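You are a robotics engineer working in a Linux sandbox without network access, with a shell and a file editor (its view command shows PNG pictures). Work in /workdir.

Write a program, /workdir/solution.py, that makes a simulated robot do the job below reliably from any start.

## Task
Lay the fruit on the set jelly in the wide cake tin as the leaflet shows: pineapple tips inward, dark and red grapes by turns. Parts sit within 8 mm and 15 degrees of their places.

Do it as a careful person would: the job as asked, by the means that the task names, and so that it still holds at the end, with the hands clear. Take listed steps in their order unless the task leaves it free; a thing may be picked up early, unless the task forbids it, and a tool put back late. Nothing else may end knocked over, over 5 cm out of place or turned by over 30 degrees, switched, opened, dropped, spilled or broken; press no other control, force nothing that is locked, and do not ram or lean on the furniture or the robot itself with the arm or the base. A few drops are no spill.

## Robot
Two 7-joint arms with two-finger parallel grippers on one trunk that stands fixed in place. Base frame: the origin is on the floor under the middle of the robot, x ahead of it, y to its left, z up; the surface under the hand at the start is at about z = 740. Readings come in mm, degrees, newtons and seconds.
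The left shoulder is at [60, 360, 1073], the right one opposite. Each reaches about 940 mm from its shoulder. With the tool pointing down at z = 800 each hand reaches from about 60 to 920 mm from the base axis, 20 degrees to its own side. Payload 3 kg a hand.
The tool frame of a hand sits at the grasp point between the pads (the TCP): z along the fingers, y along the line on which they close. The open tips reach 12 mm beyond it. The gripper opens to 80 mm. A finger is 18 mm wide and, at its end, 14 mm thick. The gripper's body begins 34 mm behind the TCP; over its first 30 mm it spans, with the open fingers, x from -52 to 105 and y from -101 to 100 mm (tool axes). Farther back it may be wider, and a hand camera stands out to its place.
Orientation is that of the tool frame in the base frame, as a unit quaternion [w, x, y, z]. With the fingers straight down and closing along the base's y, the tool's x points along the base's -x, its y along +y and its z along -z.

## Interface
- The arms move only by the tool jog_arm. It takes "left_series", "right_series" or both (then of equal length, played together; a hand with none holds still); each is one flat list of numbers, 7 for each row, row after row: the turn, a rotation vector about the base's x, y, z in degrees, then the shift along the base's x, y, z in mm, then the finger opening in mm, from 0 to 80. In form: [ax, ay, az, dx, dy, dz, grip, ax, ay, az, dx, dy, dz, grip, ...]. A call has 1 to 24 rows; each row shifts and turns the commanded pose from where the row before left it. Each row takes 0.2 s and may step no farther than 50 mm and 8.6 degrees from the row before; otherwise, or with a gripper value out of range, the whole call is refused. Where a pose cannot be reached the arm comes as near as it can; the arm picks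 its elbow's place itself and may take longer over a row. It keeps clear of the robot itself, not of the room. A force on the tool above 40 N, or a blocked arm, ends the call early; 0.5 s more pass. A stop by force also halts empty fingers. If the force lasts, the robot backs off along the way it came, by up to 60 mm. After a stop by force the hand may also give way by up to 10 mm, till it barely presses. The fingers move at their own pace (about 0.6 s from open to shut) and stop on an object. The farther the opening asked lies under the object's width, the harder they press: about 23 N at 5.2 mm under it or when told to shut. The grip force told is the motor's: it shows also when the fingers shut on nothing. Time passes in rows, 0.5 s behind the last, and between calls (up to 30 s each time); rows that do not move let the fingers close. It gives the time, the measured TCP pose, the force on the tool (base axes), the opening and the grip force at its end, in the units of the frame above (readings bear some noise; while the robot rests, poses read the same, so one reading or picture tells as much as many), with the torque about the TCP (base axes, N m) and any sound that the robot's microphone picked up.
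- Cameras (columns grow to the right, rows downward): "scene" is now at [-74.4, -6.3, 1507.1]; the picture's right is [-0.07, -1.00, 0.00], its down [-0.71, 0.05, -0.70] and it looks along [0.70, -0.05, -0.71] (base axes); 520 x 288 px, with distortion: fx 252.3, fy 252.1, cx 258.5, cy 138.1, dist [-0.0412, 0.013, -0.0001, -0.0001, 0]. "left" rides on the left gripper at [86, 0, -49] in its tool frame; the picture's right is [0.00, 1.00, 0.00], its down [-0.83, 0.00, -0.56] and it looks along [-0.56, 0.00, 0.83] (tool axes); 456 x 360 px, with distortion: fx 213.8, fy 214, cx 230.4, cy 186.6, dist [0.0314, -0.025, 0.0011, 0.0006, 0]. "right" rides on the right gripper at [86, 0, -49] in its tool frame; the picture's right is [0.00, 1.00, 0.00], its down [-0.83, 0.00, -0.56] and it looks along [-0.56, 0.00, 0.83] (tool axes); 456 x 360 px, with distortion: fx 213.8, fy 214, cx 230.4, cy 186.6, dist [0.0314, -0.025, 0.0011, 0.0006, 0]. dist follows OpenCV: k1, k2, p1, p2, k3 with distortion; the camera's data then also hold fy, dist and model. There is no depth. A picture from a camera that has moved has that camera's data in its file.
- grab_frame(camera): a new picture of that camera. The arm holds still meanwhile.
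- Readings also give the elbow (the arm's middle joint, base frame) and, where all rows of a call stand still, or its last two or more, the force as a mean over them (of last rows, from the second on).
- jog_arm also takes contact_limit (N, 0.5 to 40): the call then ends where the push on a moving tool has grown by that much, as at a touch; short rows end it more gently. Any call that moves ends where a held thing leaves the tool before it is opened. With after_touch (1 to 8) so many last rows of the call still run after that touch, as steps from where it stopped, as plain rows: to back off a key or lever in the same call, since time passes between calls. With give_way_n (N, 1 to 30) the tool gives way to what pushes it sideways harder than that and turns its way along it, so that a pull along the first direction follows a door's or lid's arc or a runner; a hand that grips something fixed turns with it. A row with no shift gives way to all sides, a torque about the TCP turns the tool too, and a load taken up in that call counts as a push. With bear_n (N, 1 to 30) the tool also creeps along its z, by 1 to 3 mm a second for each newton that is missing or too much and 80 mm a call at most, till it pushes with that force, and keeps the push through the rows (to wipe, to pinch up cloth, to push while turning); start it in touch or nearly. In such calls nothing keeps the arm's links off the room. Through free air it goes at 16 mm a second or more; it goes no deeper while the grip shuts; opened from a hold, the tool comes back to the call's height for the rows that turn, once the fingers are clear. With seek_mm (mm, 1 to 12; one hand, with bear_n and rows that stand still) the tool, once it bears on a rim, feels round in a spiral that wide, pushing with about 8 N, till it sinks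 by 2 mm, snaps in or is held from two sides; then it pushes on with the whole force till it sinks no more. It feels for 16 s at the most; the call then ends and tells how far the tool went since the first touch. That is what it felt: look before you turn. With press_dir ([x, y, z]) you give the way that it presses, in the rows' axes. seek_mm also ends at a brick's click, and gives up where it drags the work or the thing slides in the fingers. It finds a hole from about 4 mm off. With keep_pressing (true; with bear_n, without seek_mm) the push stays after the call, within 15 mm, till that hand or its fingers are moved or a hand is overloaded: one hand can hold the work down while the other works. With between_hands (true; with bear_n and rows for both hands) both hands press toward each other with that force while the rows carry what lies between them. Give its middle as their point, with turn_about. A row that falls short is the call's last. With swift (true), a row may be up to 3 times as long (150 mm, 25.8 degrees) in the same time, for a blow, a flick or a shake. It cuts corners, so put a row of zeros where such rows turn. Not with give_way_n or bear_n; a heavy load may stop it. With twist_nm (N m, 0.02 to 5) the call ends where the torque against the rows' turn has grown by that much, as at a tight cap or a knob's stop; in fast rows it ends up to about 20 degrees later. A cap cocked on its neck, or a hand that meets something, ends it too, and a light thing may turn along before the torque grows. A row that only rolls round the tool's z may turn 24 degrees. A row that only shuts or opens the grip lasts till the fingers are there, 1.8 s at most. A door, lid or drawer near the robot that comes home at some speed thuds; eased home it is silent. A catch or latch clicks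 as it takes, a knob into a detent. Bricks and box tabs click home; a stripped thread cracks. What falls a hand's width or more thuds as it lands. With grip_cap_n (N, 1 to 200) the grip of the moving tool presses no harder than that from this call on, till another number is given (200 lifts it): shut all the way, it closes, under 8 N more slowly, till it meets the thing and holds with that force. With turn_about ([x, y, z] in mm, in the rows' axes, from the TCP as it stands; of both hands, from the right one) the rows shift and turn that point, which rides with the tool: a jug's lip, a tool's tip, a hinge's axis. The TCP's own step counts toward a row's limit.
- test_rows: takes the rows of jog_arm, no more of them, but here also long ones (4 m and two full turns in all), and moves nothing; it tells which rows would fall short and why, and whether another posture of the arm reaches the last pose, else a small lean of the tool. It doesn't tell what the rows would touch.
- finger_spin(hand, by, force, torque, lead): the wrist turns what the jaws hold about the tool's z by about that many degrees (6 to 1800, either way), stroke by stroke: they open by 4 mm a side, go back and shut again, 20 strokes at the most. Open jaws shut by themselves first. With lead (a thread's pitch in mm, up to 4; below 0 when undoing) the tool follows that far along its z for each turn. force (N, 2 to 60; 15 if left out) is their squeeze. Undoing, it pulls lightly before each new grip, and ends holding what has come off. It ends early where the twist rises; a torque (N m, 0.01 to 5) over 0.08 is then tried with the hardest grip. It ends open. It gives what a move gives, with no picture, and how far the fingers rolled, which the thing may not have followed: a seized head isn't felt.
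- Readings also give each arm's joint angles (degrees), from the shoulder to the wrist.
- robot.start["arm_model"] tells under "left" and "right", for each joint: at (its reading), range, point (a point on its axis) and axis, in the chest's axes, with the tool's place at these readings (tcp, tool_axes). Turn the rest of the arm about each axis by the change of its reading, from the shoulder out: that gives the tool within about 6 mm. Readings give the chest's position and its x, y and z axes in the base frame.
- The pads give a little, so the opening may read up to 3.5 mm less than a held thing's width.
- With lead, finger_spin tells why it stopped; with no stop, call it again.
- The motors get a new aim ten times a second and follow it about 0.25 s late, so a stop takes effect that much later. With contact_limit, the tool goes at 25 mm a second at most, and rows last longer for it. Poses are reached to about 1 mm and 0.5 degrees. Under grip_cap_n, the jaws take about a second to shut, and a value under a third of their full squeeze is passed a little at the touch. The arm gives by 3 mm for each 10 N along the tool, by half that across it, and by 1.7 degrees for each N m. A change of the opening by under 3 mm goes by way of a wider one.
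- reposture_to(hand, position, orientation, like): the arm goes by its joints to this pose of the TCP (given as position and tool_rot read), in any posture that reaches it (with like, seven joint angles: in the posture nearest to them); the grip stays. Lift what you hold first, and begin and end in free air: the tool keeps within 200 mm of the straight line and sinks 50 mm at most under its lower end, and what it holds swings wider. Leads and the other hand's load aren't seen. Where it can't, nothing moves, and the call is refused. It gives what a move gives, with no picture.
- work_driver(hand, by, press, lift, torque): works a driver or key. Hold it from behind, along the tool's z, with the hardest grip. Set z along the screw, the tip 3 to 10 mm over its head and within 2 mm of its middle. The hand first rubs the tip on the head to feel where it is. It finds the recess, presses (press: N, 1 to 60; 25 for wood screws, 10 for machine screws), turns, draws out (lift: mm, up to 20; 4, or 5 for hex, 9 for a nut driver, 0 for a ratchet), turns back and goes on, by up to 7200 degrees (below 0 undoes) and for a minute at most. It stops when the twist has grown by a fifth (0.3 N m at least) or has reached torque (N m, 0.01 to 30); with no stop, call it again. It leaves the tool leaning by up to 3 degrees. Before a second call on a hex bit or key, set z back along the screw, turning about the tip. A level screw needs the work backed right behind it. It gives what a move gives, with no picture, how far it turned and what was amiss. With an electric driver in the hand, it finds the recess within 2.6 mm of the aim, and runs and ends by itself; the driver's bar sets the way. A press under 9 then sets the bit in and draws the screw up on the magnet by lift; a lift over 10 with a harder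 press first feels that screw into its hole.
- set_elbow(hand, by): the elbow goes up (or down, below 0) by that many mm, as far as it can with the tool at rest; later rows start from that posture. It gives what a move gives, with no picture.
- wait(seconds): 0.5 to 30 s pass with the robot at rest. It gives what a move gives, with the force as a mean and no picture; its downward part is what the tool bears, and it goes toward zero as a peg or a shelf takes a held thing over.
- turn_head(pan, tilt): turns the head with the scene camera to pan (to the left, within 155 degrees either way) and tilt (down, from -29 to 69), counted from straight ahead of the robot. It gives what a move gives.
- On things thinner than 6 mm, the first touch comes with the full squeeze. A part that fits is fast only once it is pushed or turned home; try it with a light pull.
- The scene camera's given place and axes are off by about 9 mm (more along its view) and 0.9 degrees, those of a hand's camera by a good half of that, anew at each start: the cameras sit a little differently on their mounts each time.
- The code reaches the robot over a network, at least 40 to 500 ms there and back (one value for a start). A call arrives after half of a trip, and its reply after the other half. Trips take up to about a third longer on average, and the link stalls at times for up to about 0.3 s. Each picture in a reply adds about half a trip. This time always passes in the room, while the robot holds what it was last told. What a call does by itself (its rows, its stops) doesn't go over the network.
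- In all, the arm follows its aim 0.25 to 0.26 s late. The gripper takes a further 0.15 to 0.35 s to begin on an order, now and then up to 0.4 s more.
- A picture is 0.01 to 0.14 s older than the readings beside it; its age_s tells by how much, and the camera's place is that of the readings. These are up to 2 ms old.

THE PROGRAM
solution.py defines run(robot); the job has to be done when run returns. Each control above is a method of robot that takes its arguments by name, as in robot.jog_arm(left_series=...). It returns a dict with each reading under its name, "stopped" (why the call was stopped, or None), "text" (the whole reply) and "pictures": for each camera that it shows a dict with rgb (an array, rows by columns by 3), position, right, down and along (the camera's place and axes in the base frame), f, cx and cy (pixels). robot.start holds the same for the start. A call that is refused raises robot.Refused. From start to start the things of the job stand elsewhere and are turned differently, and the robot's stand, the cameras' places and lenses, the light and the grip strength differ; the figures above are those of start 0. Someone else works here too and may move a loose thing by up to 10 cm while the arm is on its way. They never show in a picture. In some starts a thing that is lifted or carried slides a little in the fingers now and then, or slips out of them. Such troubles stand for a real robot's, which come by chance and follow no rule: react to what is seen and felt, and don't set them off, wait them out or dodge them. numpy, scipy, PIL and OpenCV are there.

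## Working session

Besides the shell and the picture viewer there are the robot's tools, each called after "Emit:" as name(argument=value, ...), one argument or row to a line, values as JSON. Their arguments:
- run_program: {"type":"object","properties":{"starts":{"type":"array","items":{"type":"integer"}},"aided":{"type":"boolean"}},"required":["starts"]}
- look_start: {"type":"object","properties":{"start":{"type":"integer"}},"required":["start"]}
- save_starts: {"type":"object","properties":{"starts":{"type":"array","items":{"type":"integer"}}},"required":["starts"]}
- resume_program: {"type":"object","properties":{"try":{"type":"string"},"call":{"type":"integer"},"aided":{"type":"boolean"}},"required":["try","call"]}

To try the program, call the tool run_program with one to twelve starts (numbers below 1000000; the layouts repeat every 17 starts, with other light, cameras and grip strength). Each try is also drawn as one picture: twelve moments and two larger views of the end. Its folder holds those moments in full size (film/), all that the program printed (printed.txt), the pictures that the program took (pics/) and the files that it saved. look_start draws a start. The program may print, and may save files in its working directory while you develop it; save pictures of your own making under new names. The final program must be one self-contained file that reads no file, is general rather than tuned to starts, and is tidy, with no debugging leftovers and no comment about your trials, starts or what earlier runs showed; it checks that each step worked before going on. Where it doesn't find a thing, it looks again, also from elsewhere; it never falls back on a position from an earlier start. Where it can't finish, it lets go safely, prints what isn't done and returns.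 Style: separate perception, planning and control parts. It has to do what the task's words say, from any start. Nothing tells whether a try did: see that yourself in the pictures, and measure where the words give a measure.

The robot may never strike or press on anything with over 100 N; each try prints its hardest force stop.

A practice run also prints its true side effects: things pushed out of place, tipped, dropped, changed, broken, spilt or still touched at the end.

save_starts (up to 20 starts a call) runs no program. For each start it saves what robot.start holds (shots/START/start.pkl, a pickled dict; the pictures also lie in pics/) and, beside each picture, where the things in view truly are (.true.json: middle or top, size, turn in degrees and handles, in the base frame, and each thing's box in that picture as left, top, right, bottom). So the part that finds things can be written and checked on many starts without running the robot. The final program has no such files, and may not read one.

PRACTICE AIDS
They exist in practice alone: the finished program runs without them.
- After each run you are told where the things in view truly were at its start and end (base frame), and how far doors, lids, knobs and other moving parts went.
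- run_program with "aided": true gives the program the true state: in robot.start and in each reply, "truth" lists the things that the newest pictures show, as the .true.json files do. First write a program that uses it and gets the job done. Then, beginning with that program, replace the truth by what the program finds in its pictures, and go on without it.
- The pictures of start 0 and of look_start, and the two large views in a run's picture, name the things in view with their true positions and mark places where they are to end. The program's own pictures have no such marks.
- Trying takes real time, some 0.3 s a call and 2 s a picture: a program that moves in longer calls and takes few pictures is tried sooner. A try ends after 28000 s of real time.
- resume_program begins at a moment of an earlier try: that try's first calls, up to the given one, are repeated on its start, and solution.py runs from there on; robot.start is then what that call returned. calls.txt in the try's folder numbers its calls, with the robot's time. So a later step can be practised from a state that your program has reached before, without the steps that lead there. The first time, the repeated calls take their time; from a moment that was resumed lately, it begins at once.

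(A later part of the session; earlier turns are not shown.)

```bash
cd /workdir; cat src/a_const.py; cat src/c_plan.py
```

```text
"""Lay the fruit on the set jelly in the cake tin, as the leaflet shows.

The file has four parts: perception (pictures to places), planning (reach,
clearance, grips and routes), control (arm moves) and the job that ties them
together.  Lengths are in mm and angles in degrees, in the robot's base frame.
"""
import heapq
from contextlib import suppress
from dataclasses import dataclass, field, replace
from functools import cached_property, lru_cache, partial
from itertools import chain, count, islice, product

import cv2
import numpy as np
from scipy.optimize import least_squares
from scipy.spatial.transform import Rotation

# =============================================================================
# The things of the job
# =============================================================================

X_AXIS, Y_AXIS, Z_AXIS = np.eye(3)


def turn(axis, degrees):
    """The matrix that turns about an axis."""
    return cv2.Rodrigues(np.radians(degrees) * np.asarray(axis, float))[0]


def heading(degrees):
    """The level unit vector (or vectors) with that bearing from the x axis."""
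    angle = np.radians(degrees)
    return np.stack([np.cos(angle), np.sin(angle)], axis=-1)


def bearing(vector):
    return np.degrees(np.arctan2(vector[..., 1], vector[..., 0]))


def wrap(degrees):
    return (degrees + 180.0) % 360.0 - 180.0


def apart(first, second):
    """The level distance between two points."""
    return float(np.linalg.norm(np.asarray(first)[:2] - np.asarray(second)[:2]))


def lathe(profile):
    """Points on a round body, given as (height, radius) pairs."""
    ring = heading(np.arange(0, 360, 15))
    return np.vstack([np.c_[ring * radius, np.full(len(ring), z)] for z, radius in profile])


def prism(outline, height):
    return np.array([(x, y, z) for z in (0.0, height) for x, y in outline])


@dataclass(frozen=True, eq=False)
class Kind:
    """A kind of fruit: a convex body that stands on z = 0, centred on its z axis.
    A slice is the same either way up."""
    name: str
    colour: str
    points: np.ndarray
    is_round: bool = True
    is_slice: bool = False

    @property
    def height(self):
        return self.points[:, 2].max()

    @property
    def radius(self):
        return np.linalg.norm(self.points[:, :2], axis=1).max()


# A wedge has its tip towards its own -x.
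WEDGE_OUTLINE = np.array([(-19, -4.8), (15.5, -14.5), (18.1, -7.5), (19, 0),
                          (18.1, 7.5), (15.5, 14.5), (-19, 4.8)])
GRAPE_PROFILE = [(0, 10.2), (3, 10.4), (6, 10.3), (9, 9.7), (12, 8.1), (14.5, 5.2), (16, 1.5)]
STRAWBERRY = Kind("strawberry", "red", lathe([(0, 14.0), (4, 16.4), (9, 17.6), (14, 17.3), (20, 15.8),
                                              (26, 13.2), (32, 9.3), (36, 5.5), (38, 2.5)]))
PINEAPPLE = Kind("pineapple wedge", "yellow", prism(WEDGE_OUTLINE, 15.0), is_round=False, is_slice=True)
KIWI = Kind("kiwi round", "green", lathe([(0, 20.7), (12, 20.7)]), is_slice=True)
DARK_GRAPE = Kind("dark grape half", "dark", lathe(GRAPE_PROFILE))
RED_GRAPE = Kind("red grape half", "red", lathe(GRAPE_PROFILE))

# The leaflet's steps in their order: the fruit, its distance from the tin's
# middle, and its bearings counted from the right of the view "from above".
LEAFLET_STEPS = [
    (STRAWBERRY, 0.0, (0,)),
    (PINEAPPLE, 75.0, (30, 90, 150, 210, 270, 330)),
    (KIWI, 72.0, (0, 60, 120, 180, 240, 300)),
    (DARK_GRAPE, 72.0, (0, 120, 240)),
    (RED_GRAPE, 72.0, (60, 180, 300)),
]
KINDS = [kind for kind, _, _ in LEAFLET_STEPS]
NEEDED = {kind: len(bearings) for kind, _, bearings in LEAFLET_STEPS}
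GRAPES = (DARK_GRAPE, RED_GRAPE)          # they lie on the kiwi rounds
ALLOWED_SHIFT, ALLOWED_TURN = 8.0, 15.0

NOMINAL_TABLE = 740.0
TIN_OUTER, TIN_INNER, TIN_HEIGHT = 117.5, 114.5, 38.0
JELLY_RADIUS, JELLY_HEIGHT = 111.0, 16.0
TRAY_HALF = np.array([140.0, 115.0])
TRAY_CORNER, TRAY_RIM_WIDTH, TRAY_HEIGHT, TRAY_FLOOR = 20.0, 7.0, 11.0, 4.0
LEAFLET_HALF = np.array([96.5, 210.0])    # it stands like a tent and faces its own -x
LEAFLET_HEIGHT, LEAFLET_RIDGE = 265.0, 47.0

FINGER_TIP, FINGER_HALF_WIDTH, PAD_THICKNESS, FULL_OPENING = 12.5, 9.0, 14.5, 80.0


@dataclass(eq=False)
class Fruit:
    """A piece of fruit: the middle of its body and its axes, with how well the pictures bore
    them out, how many pixels they had to the mm, and whether they were from several sides."""
    kind: Kind
    middle: np.ndarray
    axes: np.ndarray = field(default_factory=lambda: np.eye(3))
    support: float = 0.0
    sharpness: float = 0.0
    is_studied: bool = False

    @property
    def yaw(self):
        return float(bearing(self.axes[:, 0]))

    @property
    def tilt(self):
        return float(np.degrees(np.arccos(np.clip(self.axes[2, 2], -1, 1))))

    @property
    def points(self):
        return (self.kind.points - Z_AXIS * self.kind.height / 2) @ self.axes.T + self.middle

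    @property
    def foot(self):
        return self.points[:, 2].min()

    @property
    def top(self):
        return self.points[:, 2].max()


@dataclass
class Footing:
    """Where the tin, a tray or the leaflet stands, and how well the pictures bore that out."""
    middle: np.ndarray
    yaw: float = 0.0
    support: float = 0.0

    def local(self, points):
        return (np.asarray(points)[..., :2] - self.middle) @ turn(Z_AXIS, self.yaw)[:2, :2]


@dataclass
class Layout:
    """Where everything is on the table."""
    table: float = NOMINAL_TABLE
    tin: Footing = None
    leaflet: Footing = None
    trays: list = field(default_factory=list)
    fruit: list = field(default_factory=list)
    pattern_angle: float = -90.0          # the leaflet's right is the robot's right
    work_area: np.ndarray = None          # the outline round all that lay on the table at first

    def mark_work_area(self):
        things = [thing.middle[:2] for thing in (self.tin, *self.trays, *self.fruit)]
        self.work_area = cv2.convexHull(np.array(things + [self.tin.middle - (TIN_OUTER + 60, 0)], np.float32))

    def beyond_work_area(self, point):
        return -cv2.pointPolygonTest(self.work_area, (float(point[0]), float(point[1])), True)

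    def in_tin(self, point):
        return self.tin is not None and apart(point, self.tin.middle) < JELLY_RADIUS

    def floor_at(self, point, kind=None):
        """The height on which a fruit of this kind would lie there."""
        if kind in GRAPES:
            for kiwi in self.fruit:
                if kiwi.kind is KIWI and apart(kiwi.middle, point) < KIWI.radius - 3:
                    return kiwi.top
        if self.in_tin(point):
            return self.table + JELLY_HEIGHT
        on_tray = any((np.abs(tray.local(point)) < TRAY_HALF - 2).all() for tray in self.trays)
        return self.table + TRAY_FLOOR * on_tray

    def lies_flat(self, fruit):
        return bool(fruit.tilt < 1 and abs(fruit.foot - self.floor_at(fruit.middle, fruit.kind)) < TRAY_FLOOR + 1)

    def lacks(self, kind):
        return sum(fruit.kind is kind for fruit in self.fruit) < NEEDED[kind]

    def besides(self, fruit):
        return [other for other in self.fruit if other is not fruit]

    def distance(self, points, fruit=()):
        """How far points are from the tin's wall, the trays' rims, the leaflet and these fruit.

        Heights are known better than places, so room overhead counts threefold; the leaflet
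        is given a wide berth, so room beside it counts half.
        """
        level, height = points[..., :2], points[..., 2] - self.table
        gaps = [np.full(height.shape, 500.0)]
        if self.tin is not None:
            radius = np.linalg.norm(level - self.tin.middle, axis=-1)
            inner = np.interp(height, (JELLY_HEIGHT, TIN_HEIGHT), (JELLY_RADIUS, TIN_INNER))
            gaps.append(np.maximum(np.maximum(inner - radius, radius - TIN_OUTER), 3 * (height - TIN_HEIGHT)))
        for tray in self.trays:
            beyond = np.abs(tray.local(points)) - TRAY_HALF + TRAY_CORNER
            edge = np.linalg.norm(np.maximum(beyond, 0), axis=-1) + np.minimum(beyond.max(axis=-1), 0) - TRAY_CORNER
            gaps.append(np.maximum(np.maximum(edge, -edge - TRAY_RIM_WIDTH), 3 * (height - TRAY_HEIGHT)))
        if self.leaflet is not None:
            deep, wide = np.moveaxis(self.leaflet.local(points), -1, 0)
            faces = [(LEAFLET_HEIGHT * (way * deep - LEAFLET_HALF[0]) + run * height) / np.hypot(run, LEAFLET_HEIGHT)
                     for way in (-1, 1) for run in [LEAFLET_HALF[0] - way * LEAFLET_RIDGE]]
            gaps.append(np.maximum.reduce([*faces, np.abs(wide) - LEAFLET_HALF[1], height - LEAFLET_HEIGHT]) / 2)
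        nearest = np.minimum.reduce(gaps)
        directions = heading(np.arange(0, 360, 15)).T
        for piece in fruit:
            body = piece.points
            over = 3 * (points[..., 2] - body[:, 2].max())
            low = over < nearest
            aside = (level[low] @ directions - (body[:, :2] @ directions).max(axis=0)).max(axis=-1)
            nearest[low] = np.minimum(nearest[low], np.maximum(aside, over[low]))
        return nearest


# =============================================================================
# Planning
# =============================================================================

SIDES = ("left", "right")
SHOULDERS = {"left": np.array([60.0, 360.0, 1073.0]), "right": np.array([60.0, -360.0, 1073.0])}
UPPER_ARM, FOREARM, FOREARM_KINK = 326.6, 392.8, 12.1
WRIST_BACK, WRIST_ASIDE = 207.0, 88.0     # the wrist's middle, from the TCP
LONGEST_SPAN, LEAST_BEND = 715.0, -28.0   # shoulder to wrist; forearm to tool
ROLL_MIDDLE, ROLL_PLAY = {"left": -45.0, "right": 45.0}, 160.0
EASY_REACH = 750.0                        # an upright hand gets this far from its shoulder with ease
POINTING_DOWN = np.diag([-1.0, 1.0, -1.0])
CAMERA_PLACE, CAMERA_AIM = np.array([86.0, 0.0, -49.0]), np.array([-0.56, 0.0, 0.828])    # in the tool frame

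CARRY_HEIGHT = 90.0                       # of the TCP over the table
LEANS, BANKS = (0, 10, -12, 20, 30, 38, 45, 51), (0, -7, 7, -14, 14)
STEEPEST_LAYING = 30                      # the largest lean with which a piece is laid on the cake
TIP_GAPS = (2.0, 5.0, 8.5)                # fingertips over what the fruit lies on
ASKEW_LEANS, ASKEW_GAPS = (-28, -14, 0, 15, 30, 42, 50), (2.0, 5.0, 8.5, 12.0, 16.0)
GRIP_SPARES, RELEASE_SPARES = (16.0, 11.0, 7.0, 4.0), (12.0, 8.0, 4.0)
AMPLE_ROOM, AMPLE_SLACK = 7.0, 20.0
STOPOVER_COST = 3.0
NEAT, PASSABLE = 0.45, 0.75               # shares of the allowed shift and turn


@dataclass(frozen=True, eq=False)
class Pose:
    """A pose of a hand.  At yaw 0 its camera is on the robot's side; a lean lifts the camera
    and a bank lifts one finger.  The yaw is not wrapped: it tells how the wrist has rolled."""
    position: np.ndarray
    yaw: float = 0.0
    lean: float = 0.0
    bank: float = 0.0

    @property
    def angles(self):
        return np.array([self.yaw, self.lean, self.bank], float)

    @cached_property
    def axes(self):
        return turn(Z_AXIS, self.yaw) @ turn(Y_AXIS, self.lean) @ POINTING_DOWN @ turn(X_AXIS, self.bank)

    def at_height(self, z):
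        return replace(self, position=np.r_[self.position[:2], z])

    def toward(self, other, share):
        return Pose(self.position + share * (other.position - self.position),
                    *(self.angles + share * (other.angles - self.angles)))

    def steps_to(self, other, millimetres, degrees):
        """How many steps of that size lead to the other pose, at the most."""
        yaw, lean, bank = np.abs(other.angles - self.angles)
        return max(np.linalg.norm(other.position - self.position) / millimetres, np.hypot(yaw + bank, lean) / degrees)

    def to_tool(self, fruit):
        return replace(fruit, middle=(fruit.middle - self.position) @ self.axes, axes=self.axes.T @ fruit.axes)

    def to_base(self, held):
        return replace(held, middle=self.axes @ held.middle + self.position, axes=self.axes @ held.axes)


def slant(up):
    """The lean and bank of a hand in whose frame this vector points up."""
    return float(np.degrees(np.arcsin(np.clip(up[0], -1, 1)))), float(np.degrees(np.arctan2(-up[1], -up[2])))


@dataclass(eq=False)
class Place:
    """Where a piece is to lie.  At a stopover it only waits for a better grip or the other hand."""
    kind: Kind
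    foot: np.ndarray
    yaw: float
    is_stopover: bool = False
    cost: float = 0.0

    def misfit(self, fruit):
        """How far a piece is from lying here, as a share of what the task allows."""
        turned = 0.0 if self.kind.is_round else abs(wrap(fruit.yaw - self.yaw))
        return max(apart(fruit.middle, self.foot) / ALLOWED_SHIFT, max(turned, fruit.tilt) / ALLOWED_TURN,
                   abs(fruit.foot - self.foot[2]) / ALLOWED_SHIFT)


@dataclass(eq=False)
class Grip:
    """How a hand takes a piece, and how the piece then sits in the tool frame."""
    side: str
    fruit: Fruit
    pose: Pose
    opening: float
    held: Fruit
    for_stopover: bool

    def resembles(self, other):
        return (np.linalg.norm(self.pose.position - other.pose.position) < 6
                and abs(self.pose.axes[:, 1] @ other.pose.axes[:, 1]) > np.cos(np.radians(12))
                and abs(self.pose.lean - other.pose.lean) < 12)


@dataclass(eq=False)
class Release:
    """How a hand leaves a piece on a place."""
    place: Place
    pose: Pose
    opening: float


# ---- The pattern ----------------------------------------------------------------

def leaflet_places(layout, kind):
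    _, radius, bearings = LEAFLET_STEPS[KINDS.index(kind)]
    height = layout.table + JELLY_HEIGHT + KIWI.height * (kind in GRAPES)
    yaws = [angle + layout.pattern_angle for angle in bearings]
    return [Place(kind, np.r_[layout.tin.middle + radius * heading(yaw), height], yaw) for yaw in yaws]


def sort_out(layout, kind):
    """The places of a kind that are still open, and the pieces that are left for them."""
    spare, open_places = [fruit for fruit in layout.fruit if fruit.kind is kind], []
    for place in leaflet_places(layout, kind):
        best = min(spare, key=place.misfit, default=None)
        if best is not None and place.misfit(best) <= PASSABLE:
            spare.remove(best)
        else:
            open_places.append(place)
    return open_places, spare


def open_counts(layout):
    """For each kind that is not all in place, in the leaflet's order, how many places are open."""
    return {kind: number for kind in KINDS if (number := len(sort_out(layout, kind)[0]))}


def strays(layout):
    """The pieces that lie askew, or in the tin but on no place."""
    return [fruit for kind in KINDS for fruit in sort_out(layout, kind)[1]
            if layout.in_tin(fruit.middle) or not layout.lies_flat(fruit)]


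def is_pinned(layout, fruit):
    """Whether another piece lies on this one."""
    for other in layout.besides(fruit):
        is_raised = other.tilt > 1 or other.foot > layout.floor_at(other.middle) + 5
        if is_raised and other.middle[2] > fruit.middle[2] + 2:
< truncated lines 373-476 >
    while heap:
        _, _, item = heapq.heappop(heap)
        if callable(item):
            for cost, further in item():
                heapq.heappush(heap, (cost, next(order), further))
        else:
            yield item


# ---- Grips and releases -----------------------------------------------------------

def grip_styles(for_stopover, askew):
    """The slants and heights at which a hand may take a piece, with their costs."""
    if askew:
        for lean, gap in product(ASKEW_LEANS, ASKEW_GAPS):
            yield abs(lean) / 60 + (gap - ASKEW_GAPS[0]) / 8, (lean, 0, gap)
        return
    for lean, bank, gap in product(LEANS, BANKS if for_stopover else (0,), TIP_GAPS):
        if (for_stopover or lean <= STEEPEST_LAYING) and (gap == TIP_GAPS[0] or not bank):
            yield abs(lean) / 15 + abs(bank) / 5 + (gap - TIP_GAPS[0]) / 2.5, (lean, bank, gap)


def grip_yaws(fruit, for_stopover):
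    """The yaws at which a hand may take a piece, with their costs.  A wedge is best taken across."""
    if fruit.kind.is_round or fruit.tilt > 45:
        return [(0.0, yaw) for yaw in range(0, 360, 5 if for_stopover else 10)]
    return [(0.5 * (45 < offset % 180 < 135) + (abs((offset + 45) % 90 - 45) / 25) ** 2, fruit.yaw + offset)
            for offset in range(0, 360, 5 if for_stopover else 90)]


def levelling(up):
    """The lean and bank with which a hand holds a piece most nearly upright, and the tilt that is left.

    The piece's upward axis is given in the tool frame.
    """
    lean, bank = slant(up)
    if not (min(ASKEW_LEANS) < lean < max(LEANS) + 1 and abs(bank) < max(BANKS) + 1):
        lean, bank = float(np.clip(np.degrees(np.arctan2(up[0], -up[2])), min(ASKEW_LEANS), max(ASKEW_LEANS))), 0.0
    return lean, bank, float(np.degrees(np.arccos(np.clip(Pose(np.zeros(3), 0.0, lean, bank).axes[2] @ up, -1, 1))))


def righting_cost(fruit, axes, closing):
    """How ill a grip with these axes serves to set a piece upright.

    A slice on its edge that is gripped at a slant to its faces only turns between the fingers.
    """
    facing = abs(fruit.axes[:, 2] @ closing)
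    turns_away = fruit.kind.is_slice and fruit.tilt > 60 and 0.25 < facing < 0.97
    return levelling(fruit.axes[:, 2] @ axes)[2] / 20 + 3 * facing + 6 * turns_away


def grip_search(layout, side, hand_yaw, fruit, for_stopover, least_room, base_cost):
    """Entries for cheapest_first that lead to the grips of one hand on one piece."""
    others, askew = layout.besides(fruit), not layout.lies_flat(fruit)
    body, foot = fruit.points - fruit.middle, fruit.foot

    def poses_in_style(cost, lean, bank, gap):
        for yaw_cost, yaw in grip_yaws(fruit, for_stopover):
            axes = Pose(fruit.middle, yaw, lean, bank).axes
            closing, slope = np.r_[axes[:2, 1] / np.linalg.norm(axes[:2, 1]), 0], abs(axes[2, 1])
            across, level = body @ axes[:, 1], body @ closing
            width, middle = round(np.ptp(across)), fruit.middle + closing * (across.max() + across.min()) / 2
            flank_top = fruit.middle[2] + min(body[way * level > (way * level).max() - 2.6, 2].max() for way in (-1, 1))
            if askew:
                yaw_cost += righting_cost(fruit, axes, closing)
            # Fingers that are open wide can stand off centre: one of them then sweeps the piece in.
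            wide = [(opening, way) for opening, way in product((60, 80), (-1, 1))
                    if for_stopover and not askew and opening > width + 14]
            for opening, way in [(width + 10, 0), *wide]:
                tips = foot + gap + (opening / 2 + PAD_THICKNESS) * slope
                if tips + width / 2 * slope > flank_top - 2.5:
                    continue
                sweep = way * ((opening - width) / 2 - 3.5) * closing
                height = tips + FINGER_HALF_WIDTH * abs(axes[2, 0]) - FINGER_TIP * axes[2, 2]
                pose = rolled(side, np.r_[(middle + sweep)[:2], height], yaw, lean, bank)
                slack = arm_slack(side, pose)
                if slack > 0:
                    total = (cost + yaw_cost + np.linalg.norm(sweep) / 20 + 4 * shortfall(slack, AMPLE_SLACK)
                             + abs(pose.yaw - hand_yaw) / 400)
                    openings = [opening] if way else width + np.array(GRIP_SPARES)
                    yield total, partial(with_room, total, pose, width, openings, sweep)

    def with_room(cost, pose, width, openings, sweep):
        if sweep.any() and min(layout.distance(fruit.points + share * sweep, others).min() for share in (0.5, 1)) < 2:
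            return
        best_space, best_opening = -np.inf, None
        for opening in openings:
            if (opening - width) / 2 > best_space:
                space = min(room(layout, [pose], hand_points(width, opening), others), (opening - width) / 2)
                best_space, best_opening = max((best_space, best_opening), (space, opening), key=lambda pair: pair[0])
        lowest = (HAND_BODY @ pose.axes[2]).min() + pose.position[2]
        if best_space >= least_room and lowest > max(layout.table + TRAY_FLOOR, layout.floor_at(fruit.middle) + 2):
            held = pose.to_tool(fruit)
            closing = pose.axes[:, 1] * (1, 1, 0) @ pose.axes
            held.middle -= closing * (held.points[:, 1].max() + held.points[:, 1].min()) / 2
            grip = Grip(side, fruit, pose, best_opening, held, for_stopover)
            yield cost + 6 * shortfall(best_space, AMPLE_ROOM), grip

    return [(base_cost + cost, partial(poses_in_style, base_cost + cost, *style))
            for cost, style in grip_styles(for_stopover, askew)]


def release_pose(side, held, place, yaw, lean, bank):
    """The pose with these angles in which a held piece, or failing that the hand, comes down to a place."""
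    at_origin, width = Pose(np.zeros(3), yaw, lean, bank), width_in_grip(held)
    hanging = at_origin.to_base(held)
    lowest = min(hanging.foot, (hand_points(width, width) @ at_origin.axes[2]).min() - 1)
    return rolled(side, place.foot - np.r_[hanging.middle[:2], lowest], yaw, lean, bank)


def releases(layout, side, hand_yaw, held, places, others, least_room):
    """The ways in which a hand can leave a held piece on one of the places, the best first."""
    width = width_in_grip(held)
    level_lean, bank, _ = levelling(held.axes[:, 2])

    def poses_on(cost, place, lean):
        fitting_yaw = place.yaw - (0.0 if held.kind.is_round else Pose(np.zeros(3), 0.0, lean, bank).to_base(held).yaw)
        for offset in range(-180, 180, 10) if held.kind.is_round or place.is_stopover else (0,):
            pose = release_pose(side, held, place, fitting_yaw + offset, lean, bank)
            slack = arm_slack(side, pose)
            if slack > 0:
                total = (cost + 2 * shortfall(slack, AMPLE_SLACK) + abs(pose.yaw - hand_yaw) / 400
                         + (not held.kind.is_round) * abs(offset) / 200)
                yield total, partial(with_room, total, place, pose)

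    def with_room(cost, place, pose):
        piece = held.points + TIP_GAPS[0] * pose.axes[2]
        space, spare = max((min(room(layout, [pose], np.vstack([hand_points(width, width + spare), piece]), others),
                                spare / 2 + 2), spare) for spare in RELEASE_SPARES)
        if space >= least_room:
            yield cost + 3 * shortfall(space, AMPLE_ROOM), Release(place, pose, width + spare)

    # At a stopover a piece may come down on its edge, so the hand can lean less than it should.
    return cheapest_first([(cost, partial(poses_on, cost, place, level_lean - less))
                           for place in places
                           for less in ((0, 10, 20) if place.is_stopover and level_lean > 25 else (0,))
                           for cost in [place.cost + less / 10]])


def serving_sides(place):
    """The hands that reach a place best."""
    reaches = {side: apart(place.foot, SHOULDERS[side]) for side in SIDES}
    return [side for side in SIDES if reaches[side] <= max(EASY_REACH, min(reaches.values()))]


def stopovers(layout, side, fruit, final_place):
    """Free spots where one hand can put a piece down on its way to a place in the tin."""
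    servers = serving_sides(final_place)
    spots = grid(layout.tin.middle, (330, 600), 30.0)
    others, places = layout.besides(fruit), []
    for spot, space in zip(spots, layout.distance(np.c_[spots, np.full(len(spots), layout.table)], others)):
        reaches = {hand: apart(spot, SHOULDERS[hand]) for hand in SIDES}
        if space > 40 and reaches[side] < EASY_REACH and not layout.in_tin(spot) and layout.beyond_work_area(spot) < 10:
            too_far = max(0.0, min(reaches[server] for server in servers) - EASY_REACH)
            cost = apart(spot, fruit.middle) / 400 + max(0.0, 70 - space) / 30 + 3 * (too_far > 0) + too_far / 100
            places.append(Place(fruit.kind, np.r_[spot, layout.floor_at(spot)], final_place.yaw, True, cost))
    chosen = []
    for place in sorted(places, key=lambda place: place.cost):
        if len(chosen) < 6 and all(apart(place.foot, other.foot) > 70 for other in chosen):
            chosen.append(place)
    return chosen


# ---- Routes and viewpoints --------------------------------------------------------

def hover(layout, pose):
    return pose.at_height(layout.table + CARRY_HEIGHT)


def route(layout, side, start, goal):
    """Poses that lead from one pose over the fruit to another, clear of the leaflet; None if none do."""
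    points = hand_points(FULL_OPENING, FULL_OPENING)
    least_room = min(AMPLE_ROOM, room(layout, [start, goal], points) - 0.5)
    least_slack = min(0.0, arm_slack(side, start) - 1.0)

    def is_clear(first, last):
        poses = [first.toward(last, share) for share in np.linspace(0, 1, int(first.steps_to(last, 12.0, 6.0)) + 2)]
        return all(arm_slack(side, pose) >= least_slack for pose in poses) and room(layout, poses, points) >= least_room

    def ways_out(pose):
        """Poses drawn back toward the robot and more upright, from which the hand may turn."""
        yield 0.0, pose
        ahead = azimuth(side, pose.position)
        upright_yaw = np.clip(pose.yaw, *(ahead + ROLL_MIDDLE[side] + np.array([-140, 140])))
        for by, direction, share in product((70, 140, 220), (0, -30, 30), (0.0, 1.0)):
            upright = Pose(pose.position - np.r_[by * heading(ahead + direction), 0.0], upright_yaw)
            drawn_back = replace(pose.toward(upright, share * by / 220), position=upright.position)
            if (share == 0 or pose.lean > 5) and is_clear(pose, drawn_back):
                yield by, drawn_back

    if is_clear(start, goal):
        return [goal]
    for (_, out), (_, back) in sorted(product(ways_out(start), ways_out(goal)), key=lambda way: way[0][0] + way[1][0]):
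        if is_clear(out, back):
            return [out, back, goal]
    return None


def viewpoints(layout, side, hand_yaw, point, distance, taken):
    """Poses whose camera is aimed at a point from another side than the views taken, the best first."""
    earlier = [(point - view.position) / np.linalg.norm(point - view.position) for view in taken]
    options = []
    for yaw, lean, farther in product(range(0, 360, 20), (0, -20, 25, 50), (0, 50, 130)):
        axes = Pose(point, yaw, lean).axes
        pose = rolled(side, point - axes @ (CAMERA_PLACE + (distance + farther) * CAMERA_AIM), yaw, lean)
        if pose.position[2] >= layout.table + CARRY_HEIGHT and arm_slack(side, pose) > 5:
            angles = [np.degrees(np.arccos(min(1.0, line @ axes @ CAMERA_AIM))) for line in earlier]
            sameness = sum(shortfall(angle, 60.0) for angle in angles)
            off_middle = abs(pose.yaw - azimuth(side, point) - ROLL_MIDDLE[side])
            options.append((farther / 60 + abs(lean) / 30 + abs(pose.yaw - hand_yaw) / 400 + 10 * sameness
                            + 0.5 * (not taken and off_middle < 80), pose))
    return (pose for _, pose in sorted(options, key=lambda option: option[0]) if room(layout, [pose], HAND_BODY) > 8)


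def calibration_poses(layout, side, fruit):
    """Close looks from several sides and slants at a spot with much fruit round it, far from the leaflet."""
    def looks(spot):
        ahead = azimuth(side, spot.middle)
        poses = []
        for yaw, lean, back, height in ((-90, 0, 0, 110), (0, -20, 45, 120), (0, 25, -50, 100),
                                        (90, 0, 0, 110), (4 * ROLL_MIDDLE[side], 0, 0, 110)):
            position = np.r_[spot.middle[:2] - back * heading(ahead + yaw), layout.table + height]
            poses.append(Pose(position, ahead + yaw, lean))
        return sorted(poses, key=lambda pose: pose.yaw * ROLL_MIDDLE[side])

    def merit(spot):
        company = sum(np.exp(-(apart(spot.middle, other.middle) / 150) ** 2) for other in fruit)
        return spot.middle[0] < layout.tin.middle[0] + 80, company

    for spot in sorted(fruit, key=merit, reverse=True):
        poses = looks(spot)
        if min(arm_slack(side, pose) for pose in poses) > 5 and room(layout, poses, HAND_BODY) > 25:
            yield poses


# ---- Choosing a move --------------------------------------------------------------

def moves(layout, hands, pieces, places, ways, least_room):
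    """Grips on one of the pieces, the best first, each with its best releases.

    The hands are given as side: (yaw, cost).  The ways tell whether a grip is to lay the
    piece on one of the places (False), to bring it to a stopover (True), or either.
    """
    entries = [entry for (side, (yaw, cost)), fruit, for_stopover in product(hands.items(), pieces, ways)
               if not is_pinned(layout, fruit) and (for_stopover or layout.lies_flat(fruit))
               for entry in grip_search(layout, side, yaw, fruit, for_stopover, least_room,
                                        cost + STOPOVER_COST * for_stopover)]
    dead_ends = set()
    for grip in cheapest_first(entries):
        seat = grip.held.axes[:, 2] if grip.fruit.kind.is_round else grip.held.axes.ravel()
        hold = (grip.side, grip.for_stopover, grip.fruit.kind, *np.round([*seat * 20, *grip.held.middle]))
        if hold in dead_ends:
            continue
        targets = stopovers(layout, grip.side, grip.fruit, places[0]) if grip.for_stopover else places
        options = list(islice(releases(layout, grip.side, grip.pose.yaw, grip.held, targets,
                                       layout.besides(grip.fruit), least_room), 3))
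        if options:
            yield grip, options
        else:
            dead_ends.add(hold)


def visit(layout, side, start, stops):
    """The poses by which a hand comes down from above to each of the stops in turn, or None."""
    poses = [start]
    for stop in stops:
        way = route(layout, side, poses[-1], hover(layout, stop))
        if way is None:
            return None
        poses += [*way, stop, way[-1]]
    return poses[1:-1]
```

```bash
cd /workdir; sed -n 138,252p src/c_plan.py; cat src/d_ctrl.py
```

```text
def is_pinned(layout, fruit):
    """Whether another piece lies on this one."""
    for other in layout.besides(fruit):
        is_raised = other.tilt > 1 or other.foot > layout.floor_at(other.middle) + 5
        if is_raised and other.middle[2] > fruit.middle[2] + 2:
            shadow = np.vstack([other.points, other.middle]) * (1, 1, 0) + fruit.foot * Z_AXIS
            if Layout().distance(shadow, [fruit]).min() < -2:
                return True
    return False


def best_pattern_angle(layout):
    """How the pattern lies in the tin: as before, unless the tin has been turned with fruit in it."""
    def open_at(angle):
        return sum(open_counts(replace(layout, pattern_angle=angle)).values())

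    angles = layout.pattern_angle + np.arange(-60, 60, 1.0)
    numbers = np.array([open_at(angle) for angle in angles])
    if numbers.min() > open_at(layout.pattern_angle) - 2:
        return layout.pattern_angle
    best = angles[numbers == numbers.min()]
    offsets = (best - best[0] + 60) % 120 - 60
    return float(best[0] + np.median(offsets[np.abs(offsets) < 15]))


# ---- Reach and room -------------------------------------------------------------

def azimuth(side, position):
    return float(bearing(position - SHOULDERS[side]))


def shoulder_from_wrist(side, pose):
    """The shoulder's place in the tool's axes, from the wrist's height on the tool's axis."""
    return (SHOULDERS[side] - pose.position) @ pose.axes + WRIST_BACK * Z_AXIS


def rolled(side, position, yaw, lean=0.0, bank=0.0):
    """That pose, with its yaw taken the way round in which the wrist can roll."""
    pose = Pose(np.asarray(position, float), yaw, lean, bank)
    roll = ROLL_MIDDLE[side] + wrap(bearing(shoulder_from_wrist(side, pose)) - ROLL_MIDDLE[side])
    rough_yaw = azimuth(side, pose.position) + roll
    return replace(pose, yaw=float(rough_yaw + wrap(yaw - rough_yaw)))


def arm_slack(side, pose):
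    """The least that the arm has to spare in this pose, of length, wrist bend and wrist roll."""
    shoulder = shoulder_from_wrist(side, pose)
    out, above = np.hypot(*shoulder[:2]) - WRIST_ASIDE, -shoulder[2]
    span = np.hypot(above, out)
    at_wrist = np.arccos(min(1.0, (FOREARM ** 2 + span ** 2 - UPPER_ARM ** 2) / (2 * FOREARM * span)))
    bend = 90 - np.degrees(np.arctan2(above, out) + at_wrist) - FOREARM_KINK
    rough_roll = pose.yaw - azimuth(side, pose.position)
    roll = rough_roll + wrap(bearing(shoulder) - rough_roll)
    return min(LONGEST_SPAN - span, 2 * (bend - LEAST_BEND), 1.5 * (ROLL_PLAY - abs(roll - ROLL_MIDDLE[side])))


def lattice(xs, ys, zs, spacing):
    """Points that fill a box."""
    return box_corners(*(np.linspace(low, high, int(np.ceil(abs(high - low) / spacing)) + 1)
                         for low, high in (xs, ys, zs)))


def hand_body():
    """Points on the hand without its fingers: body, side box, camera, flange and wrist."""
    ring = heading(np.arange(0, 360, 20))
    wrist = ((46, -103), (46, -140), (56, -190), (56, -250))
    return np.vstack([
        lattice((-21, 21), (-102, 102), (-33, -33), 11), lattice((-21, 21), (-102, 102), (-60, -108), 24),
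        lattice((-53, -30), (-16, 16), (-43, -80), 12), lattice((77, 108), (-13, 13), (-46, -82), 12),
        np.linspace((25, 0, -85), (80, 0, -62), 6), lattice((-30, 30), (44, 94), (-110, -150), 20),
        *[np.c_[ring * radius, np.full(len(ring), z)] for radius, z in wrist]])


HAND_BODY = hand_body()


@lru_cache(maxsize=None)
def hand_points(width, opening):
    """Points on the hand and on the space that its fingers sweep between two openings."""
    finger = np.vstack([
        lattice((-half_width, half_width), (width / 2 + inner, opening / 2 + outer), (z, z), 4.6)
        for half_width, inner, outer, z in ((FINGER_HALF_WIDTH, 0, PAD_THICKNESS, FINGER_TIP),
                                            (FINGER_HALF_WIDTH, 0, PAD_THICKNESS, 4),
                                            (FINGER_HALF_WIDTH, 0, PAD_THICKNESS, -5),
                                            (10, 14, 20.5, -13.5), (10.5, 18, 26, -22))])
    return np.vstack([HAND_BODY, finger, finger * (1, -1, 1)])


def room(layout, poses, points, fruit=()):
    """How far the points of the tool frame stay from the things around, in all of these poses."""
    placed = np.vstack([points @ pose.axes.T + pose.position for pose in poses])
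    near = [piece for piece in fruit if apart(piece.middle, poses[0].position) < 140]
    return float(layout.distance(placed, near).min())


def shortfall(value, ample):
    return max(0.0, 1 - value / ample) ** 2


def width_in_grip(held):
    return round(float(np.ptp(held.points[:, 1])))


def cheapest_first(entries):
    """A lazy best-first search.  An entry is a cost with a result, or with a function that
    gives further entries, none of them cheaper."""
    order = count()
    heap = [(cost, next(order), item) for cost, item in entries]
    heapq.heapify(heap)
    while heap:
        _, _, item = heapq.heappop(heap)
        if callable(item):
            for cost, further in item():
                heapq.heappush(heap, (cost, next(order), further))
# =============================================================================
# Control
# =============================================================================

MOST_ROWS, ROW_LENGTH, ROW_TURN = 24, 44.0, 8.0
GRIP_FORCE, TOUCH_FORCE = 5.0, 1.5


class Interrupted(Exception):
    """A move did not go as planned; the scene has to be looked at again."""


class Arm:
    """One arm with its hand and camera.  Every move starts from the pose last measured."""

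    def __init__(self, robot, side):
        self.robot, self.side, self.camera = robot, side, Camera()
        self.opening = FULL_OPENING
        self.load = None      # the piece in the fingers, in the tool frame
        self._read(robot.start)

    def _read(self, reply):
        w, x, y, z = reply[f"{self.side}_tool_rot"]
        self.axes = Rotation.from_quat([x, y, z, w]).as_matrix()
        self.width, self.joints = reply[f"{self.side}_gripper_width"], reply[f"{self.side}_joint angles"]
        self.pose = rolled(self.side, reply[f"{self.side}_position"], bearing(-self.axes[:, 0]), *slant(self.axes[2]))

    def _series(self, poses):
        position, axes, series = self.pose.position, self.axes, []
        for pose in poses:
            turning = Rotation.from_matrix(pose.axes @ axes.T).as_rotvec(degrees=True)
            series += [*turning, *(pose.position - position), self.opening]
            position, axes = pose.position, pose.axes
        return [round(float(number), 3) for number in series]

    def _jog(self, series, **options):
        """Run rows; returns why they were stopped, or None."""
        for first in range(0, len(series), 7 * MOST_ROWS):
            width = self.width
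            reply = self.robot.jog_arm(**{f"{self.side}_series": series[first:first + 7 * MOST_ROWS]}, **options)
            self._read(reply)
            if self.load and (self.width < width - 3 or "left the tool" in str(reply["stopped"])):
                raise self._slip()
            if reply["stopped"]:
                return reply["stopped"]
        return None

    def _slip(self):
        """The fingers have begun to close on their load: where they stop tells what has become of it."""
        self._read(self.robot.wait(seconds=4))
        name = self.load.kind.name
        if self.width > 4:
            return Interrupted(f"the {name} has shifted in the fingers")
        self.load = None
        return Interrupted(f"the {name} has slipped out")

    def can_follow(self, poses):
        """Whether the arm itself finds all of these poses in reach, one after the other."""
        legs = []
        for first, last in zip([self.pose, *poses], poses):
            parts = int(first.steps_to(last, 2000.0, 100.0)) + 1
            legs += [first.toward(last, (index + 1) / parts) for index in range(parts)]
        try:
            reply = self.robot.test_rows(**{f"{self.side}_series": self._series(legs[:MOST_ROWS])})
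        except self.robot.Refused:
            return False
        return "fall short" not in reply["text"]

    def follow(self, poses, opening=None):
        """Go through the poses in free air, easing into and out of the motion."""
        self.opening = self.opening if opening is None else opening
        corners = [self.pose, *poses]
        lengths = [first.steps_to(last, ROW_LENGTH, ROW_TURN) + 1e-6 for first, last in zip(corners, poses)]
        stations = np.r_[0, np.cumsum(lengths)]
        row_count = int(stations[-1] + 2.9)
        speeds = [min(1.0, 0.4 * (row + 1), 0.3 * (row_count - row)) for row in range(row_count)]
        rows = []
        for station in np.cumsum(speeds) / sum(speeds) * stations[-1]:
            leg = min(np.searchsorted(stations, station) - 1, len(poses) - 1)
            rows.append(corners[leg].toward(corners[leg + 1], (station - stations[leg]) / lengths[leg]))
        stopped = self._jog(self._series(rows))
        if stopped or self.pose.steps_to(poses[-1], 12.0, 5.0) > 1:
            raise Interrupted(stopped or f"the {self.side} hand fell short")

    def settle(self, pose):
        """Go to a pose close by, unless the hand is all but there."""
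        for _ in range(2):
            if self.pose.steps_to(pose, 2.5, 2.0) > 1:
                self.follow([pose])

    def lower(self, pose, creep, beyond=0.0):
        """Line up over a pose and go down to it and beyond, creeping over the last part.

        Returns whether something was touched on the way.
        """
        top, end = self.pose.position[2], pose.position[2] - beyond
        creep_from = np.clip(pose.position[2] + creep, end, top - 2)
        heights = np.r_[top - 1, np.linspace(top - 1, creep_from, int((top - creep_from) / ROW_LENGTH) + 2)[1:],
                        np.linspace(creep_from, end, int((creep_from - end) / 1.5) + 2)[1:]]
        return self._jog(self._series([pose.at_height(z) for z in heights]), contact_limit=TOUCH_FORCE) is not None

    def rise(self, z):
        if self.pose.position[2] < z - 2:
            self.follow([self.pose.at_height(z)])

    def set_opening(self, opening):
        """Open the fingers, or with 0 shut them softly on what is between them."""
        self.load, self.opening = None, float(np.clip(opening, 0.0, FULL_OPENING))
        self._jog(([0.0] * 6 + [self.opening]) * 4, grip_cap_n=GRIP_FORCE)

    @property
    def shoulder_twist(self):
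        """How far the upper arm has rolled; it grows as the hand passes close to the shoulder."""
        return abs(self.joints[2])

    def unwind(self):
        """Bring the joints, in free air, back to their plainest posture for the present pose."""
        ahead = azimuth(self.side, self.pose.position)
        plain = [-ahead, -40.0, 0.0, 165.0, 0.0, 55.0, self.pose.yaw - ahead]
        orientation = np.roll(Rotation.from_matrix(self.axes).as_quat(), 1)
        with suppress(self.robot.Refused):
            self._read(self.robot.reposture_to(hand=self.side, position=self.pose.position.tolist(),
                                               orientation=orientation.tolist(), like=plain))

    def look(self):
        picture = self.robot.grab_frame(camera=self.side)["pictures"][self.side]
        return View(picture, self.camera, self.pose.position, self.axes, self.width, self.load)
```

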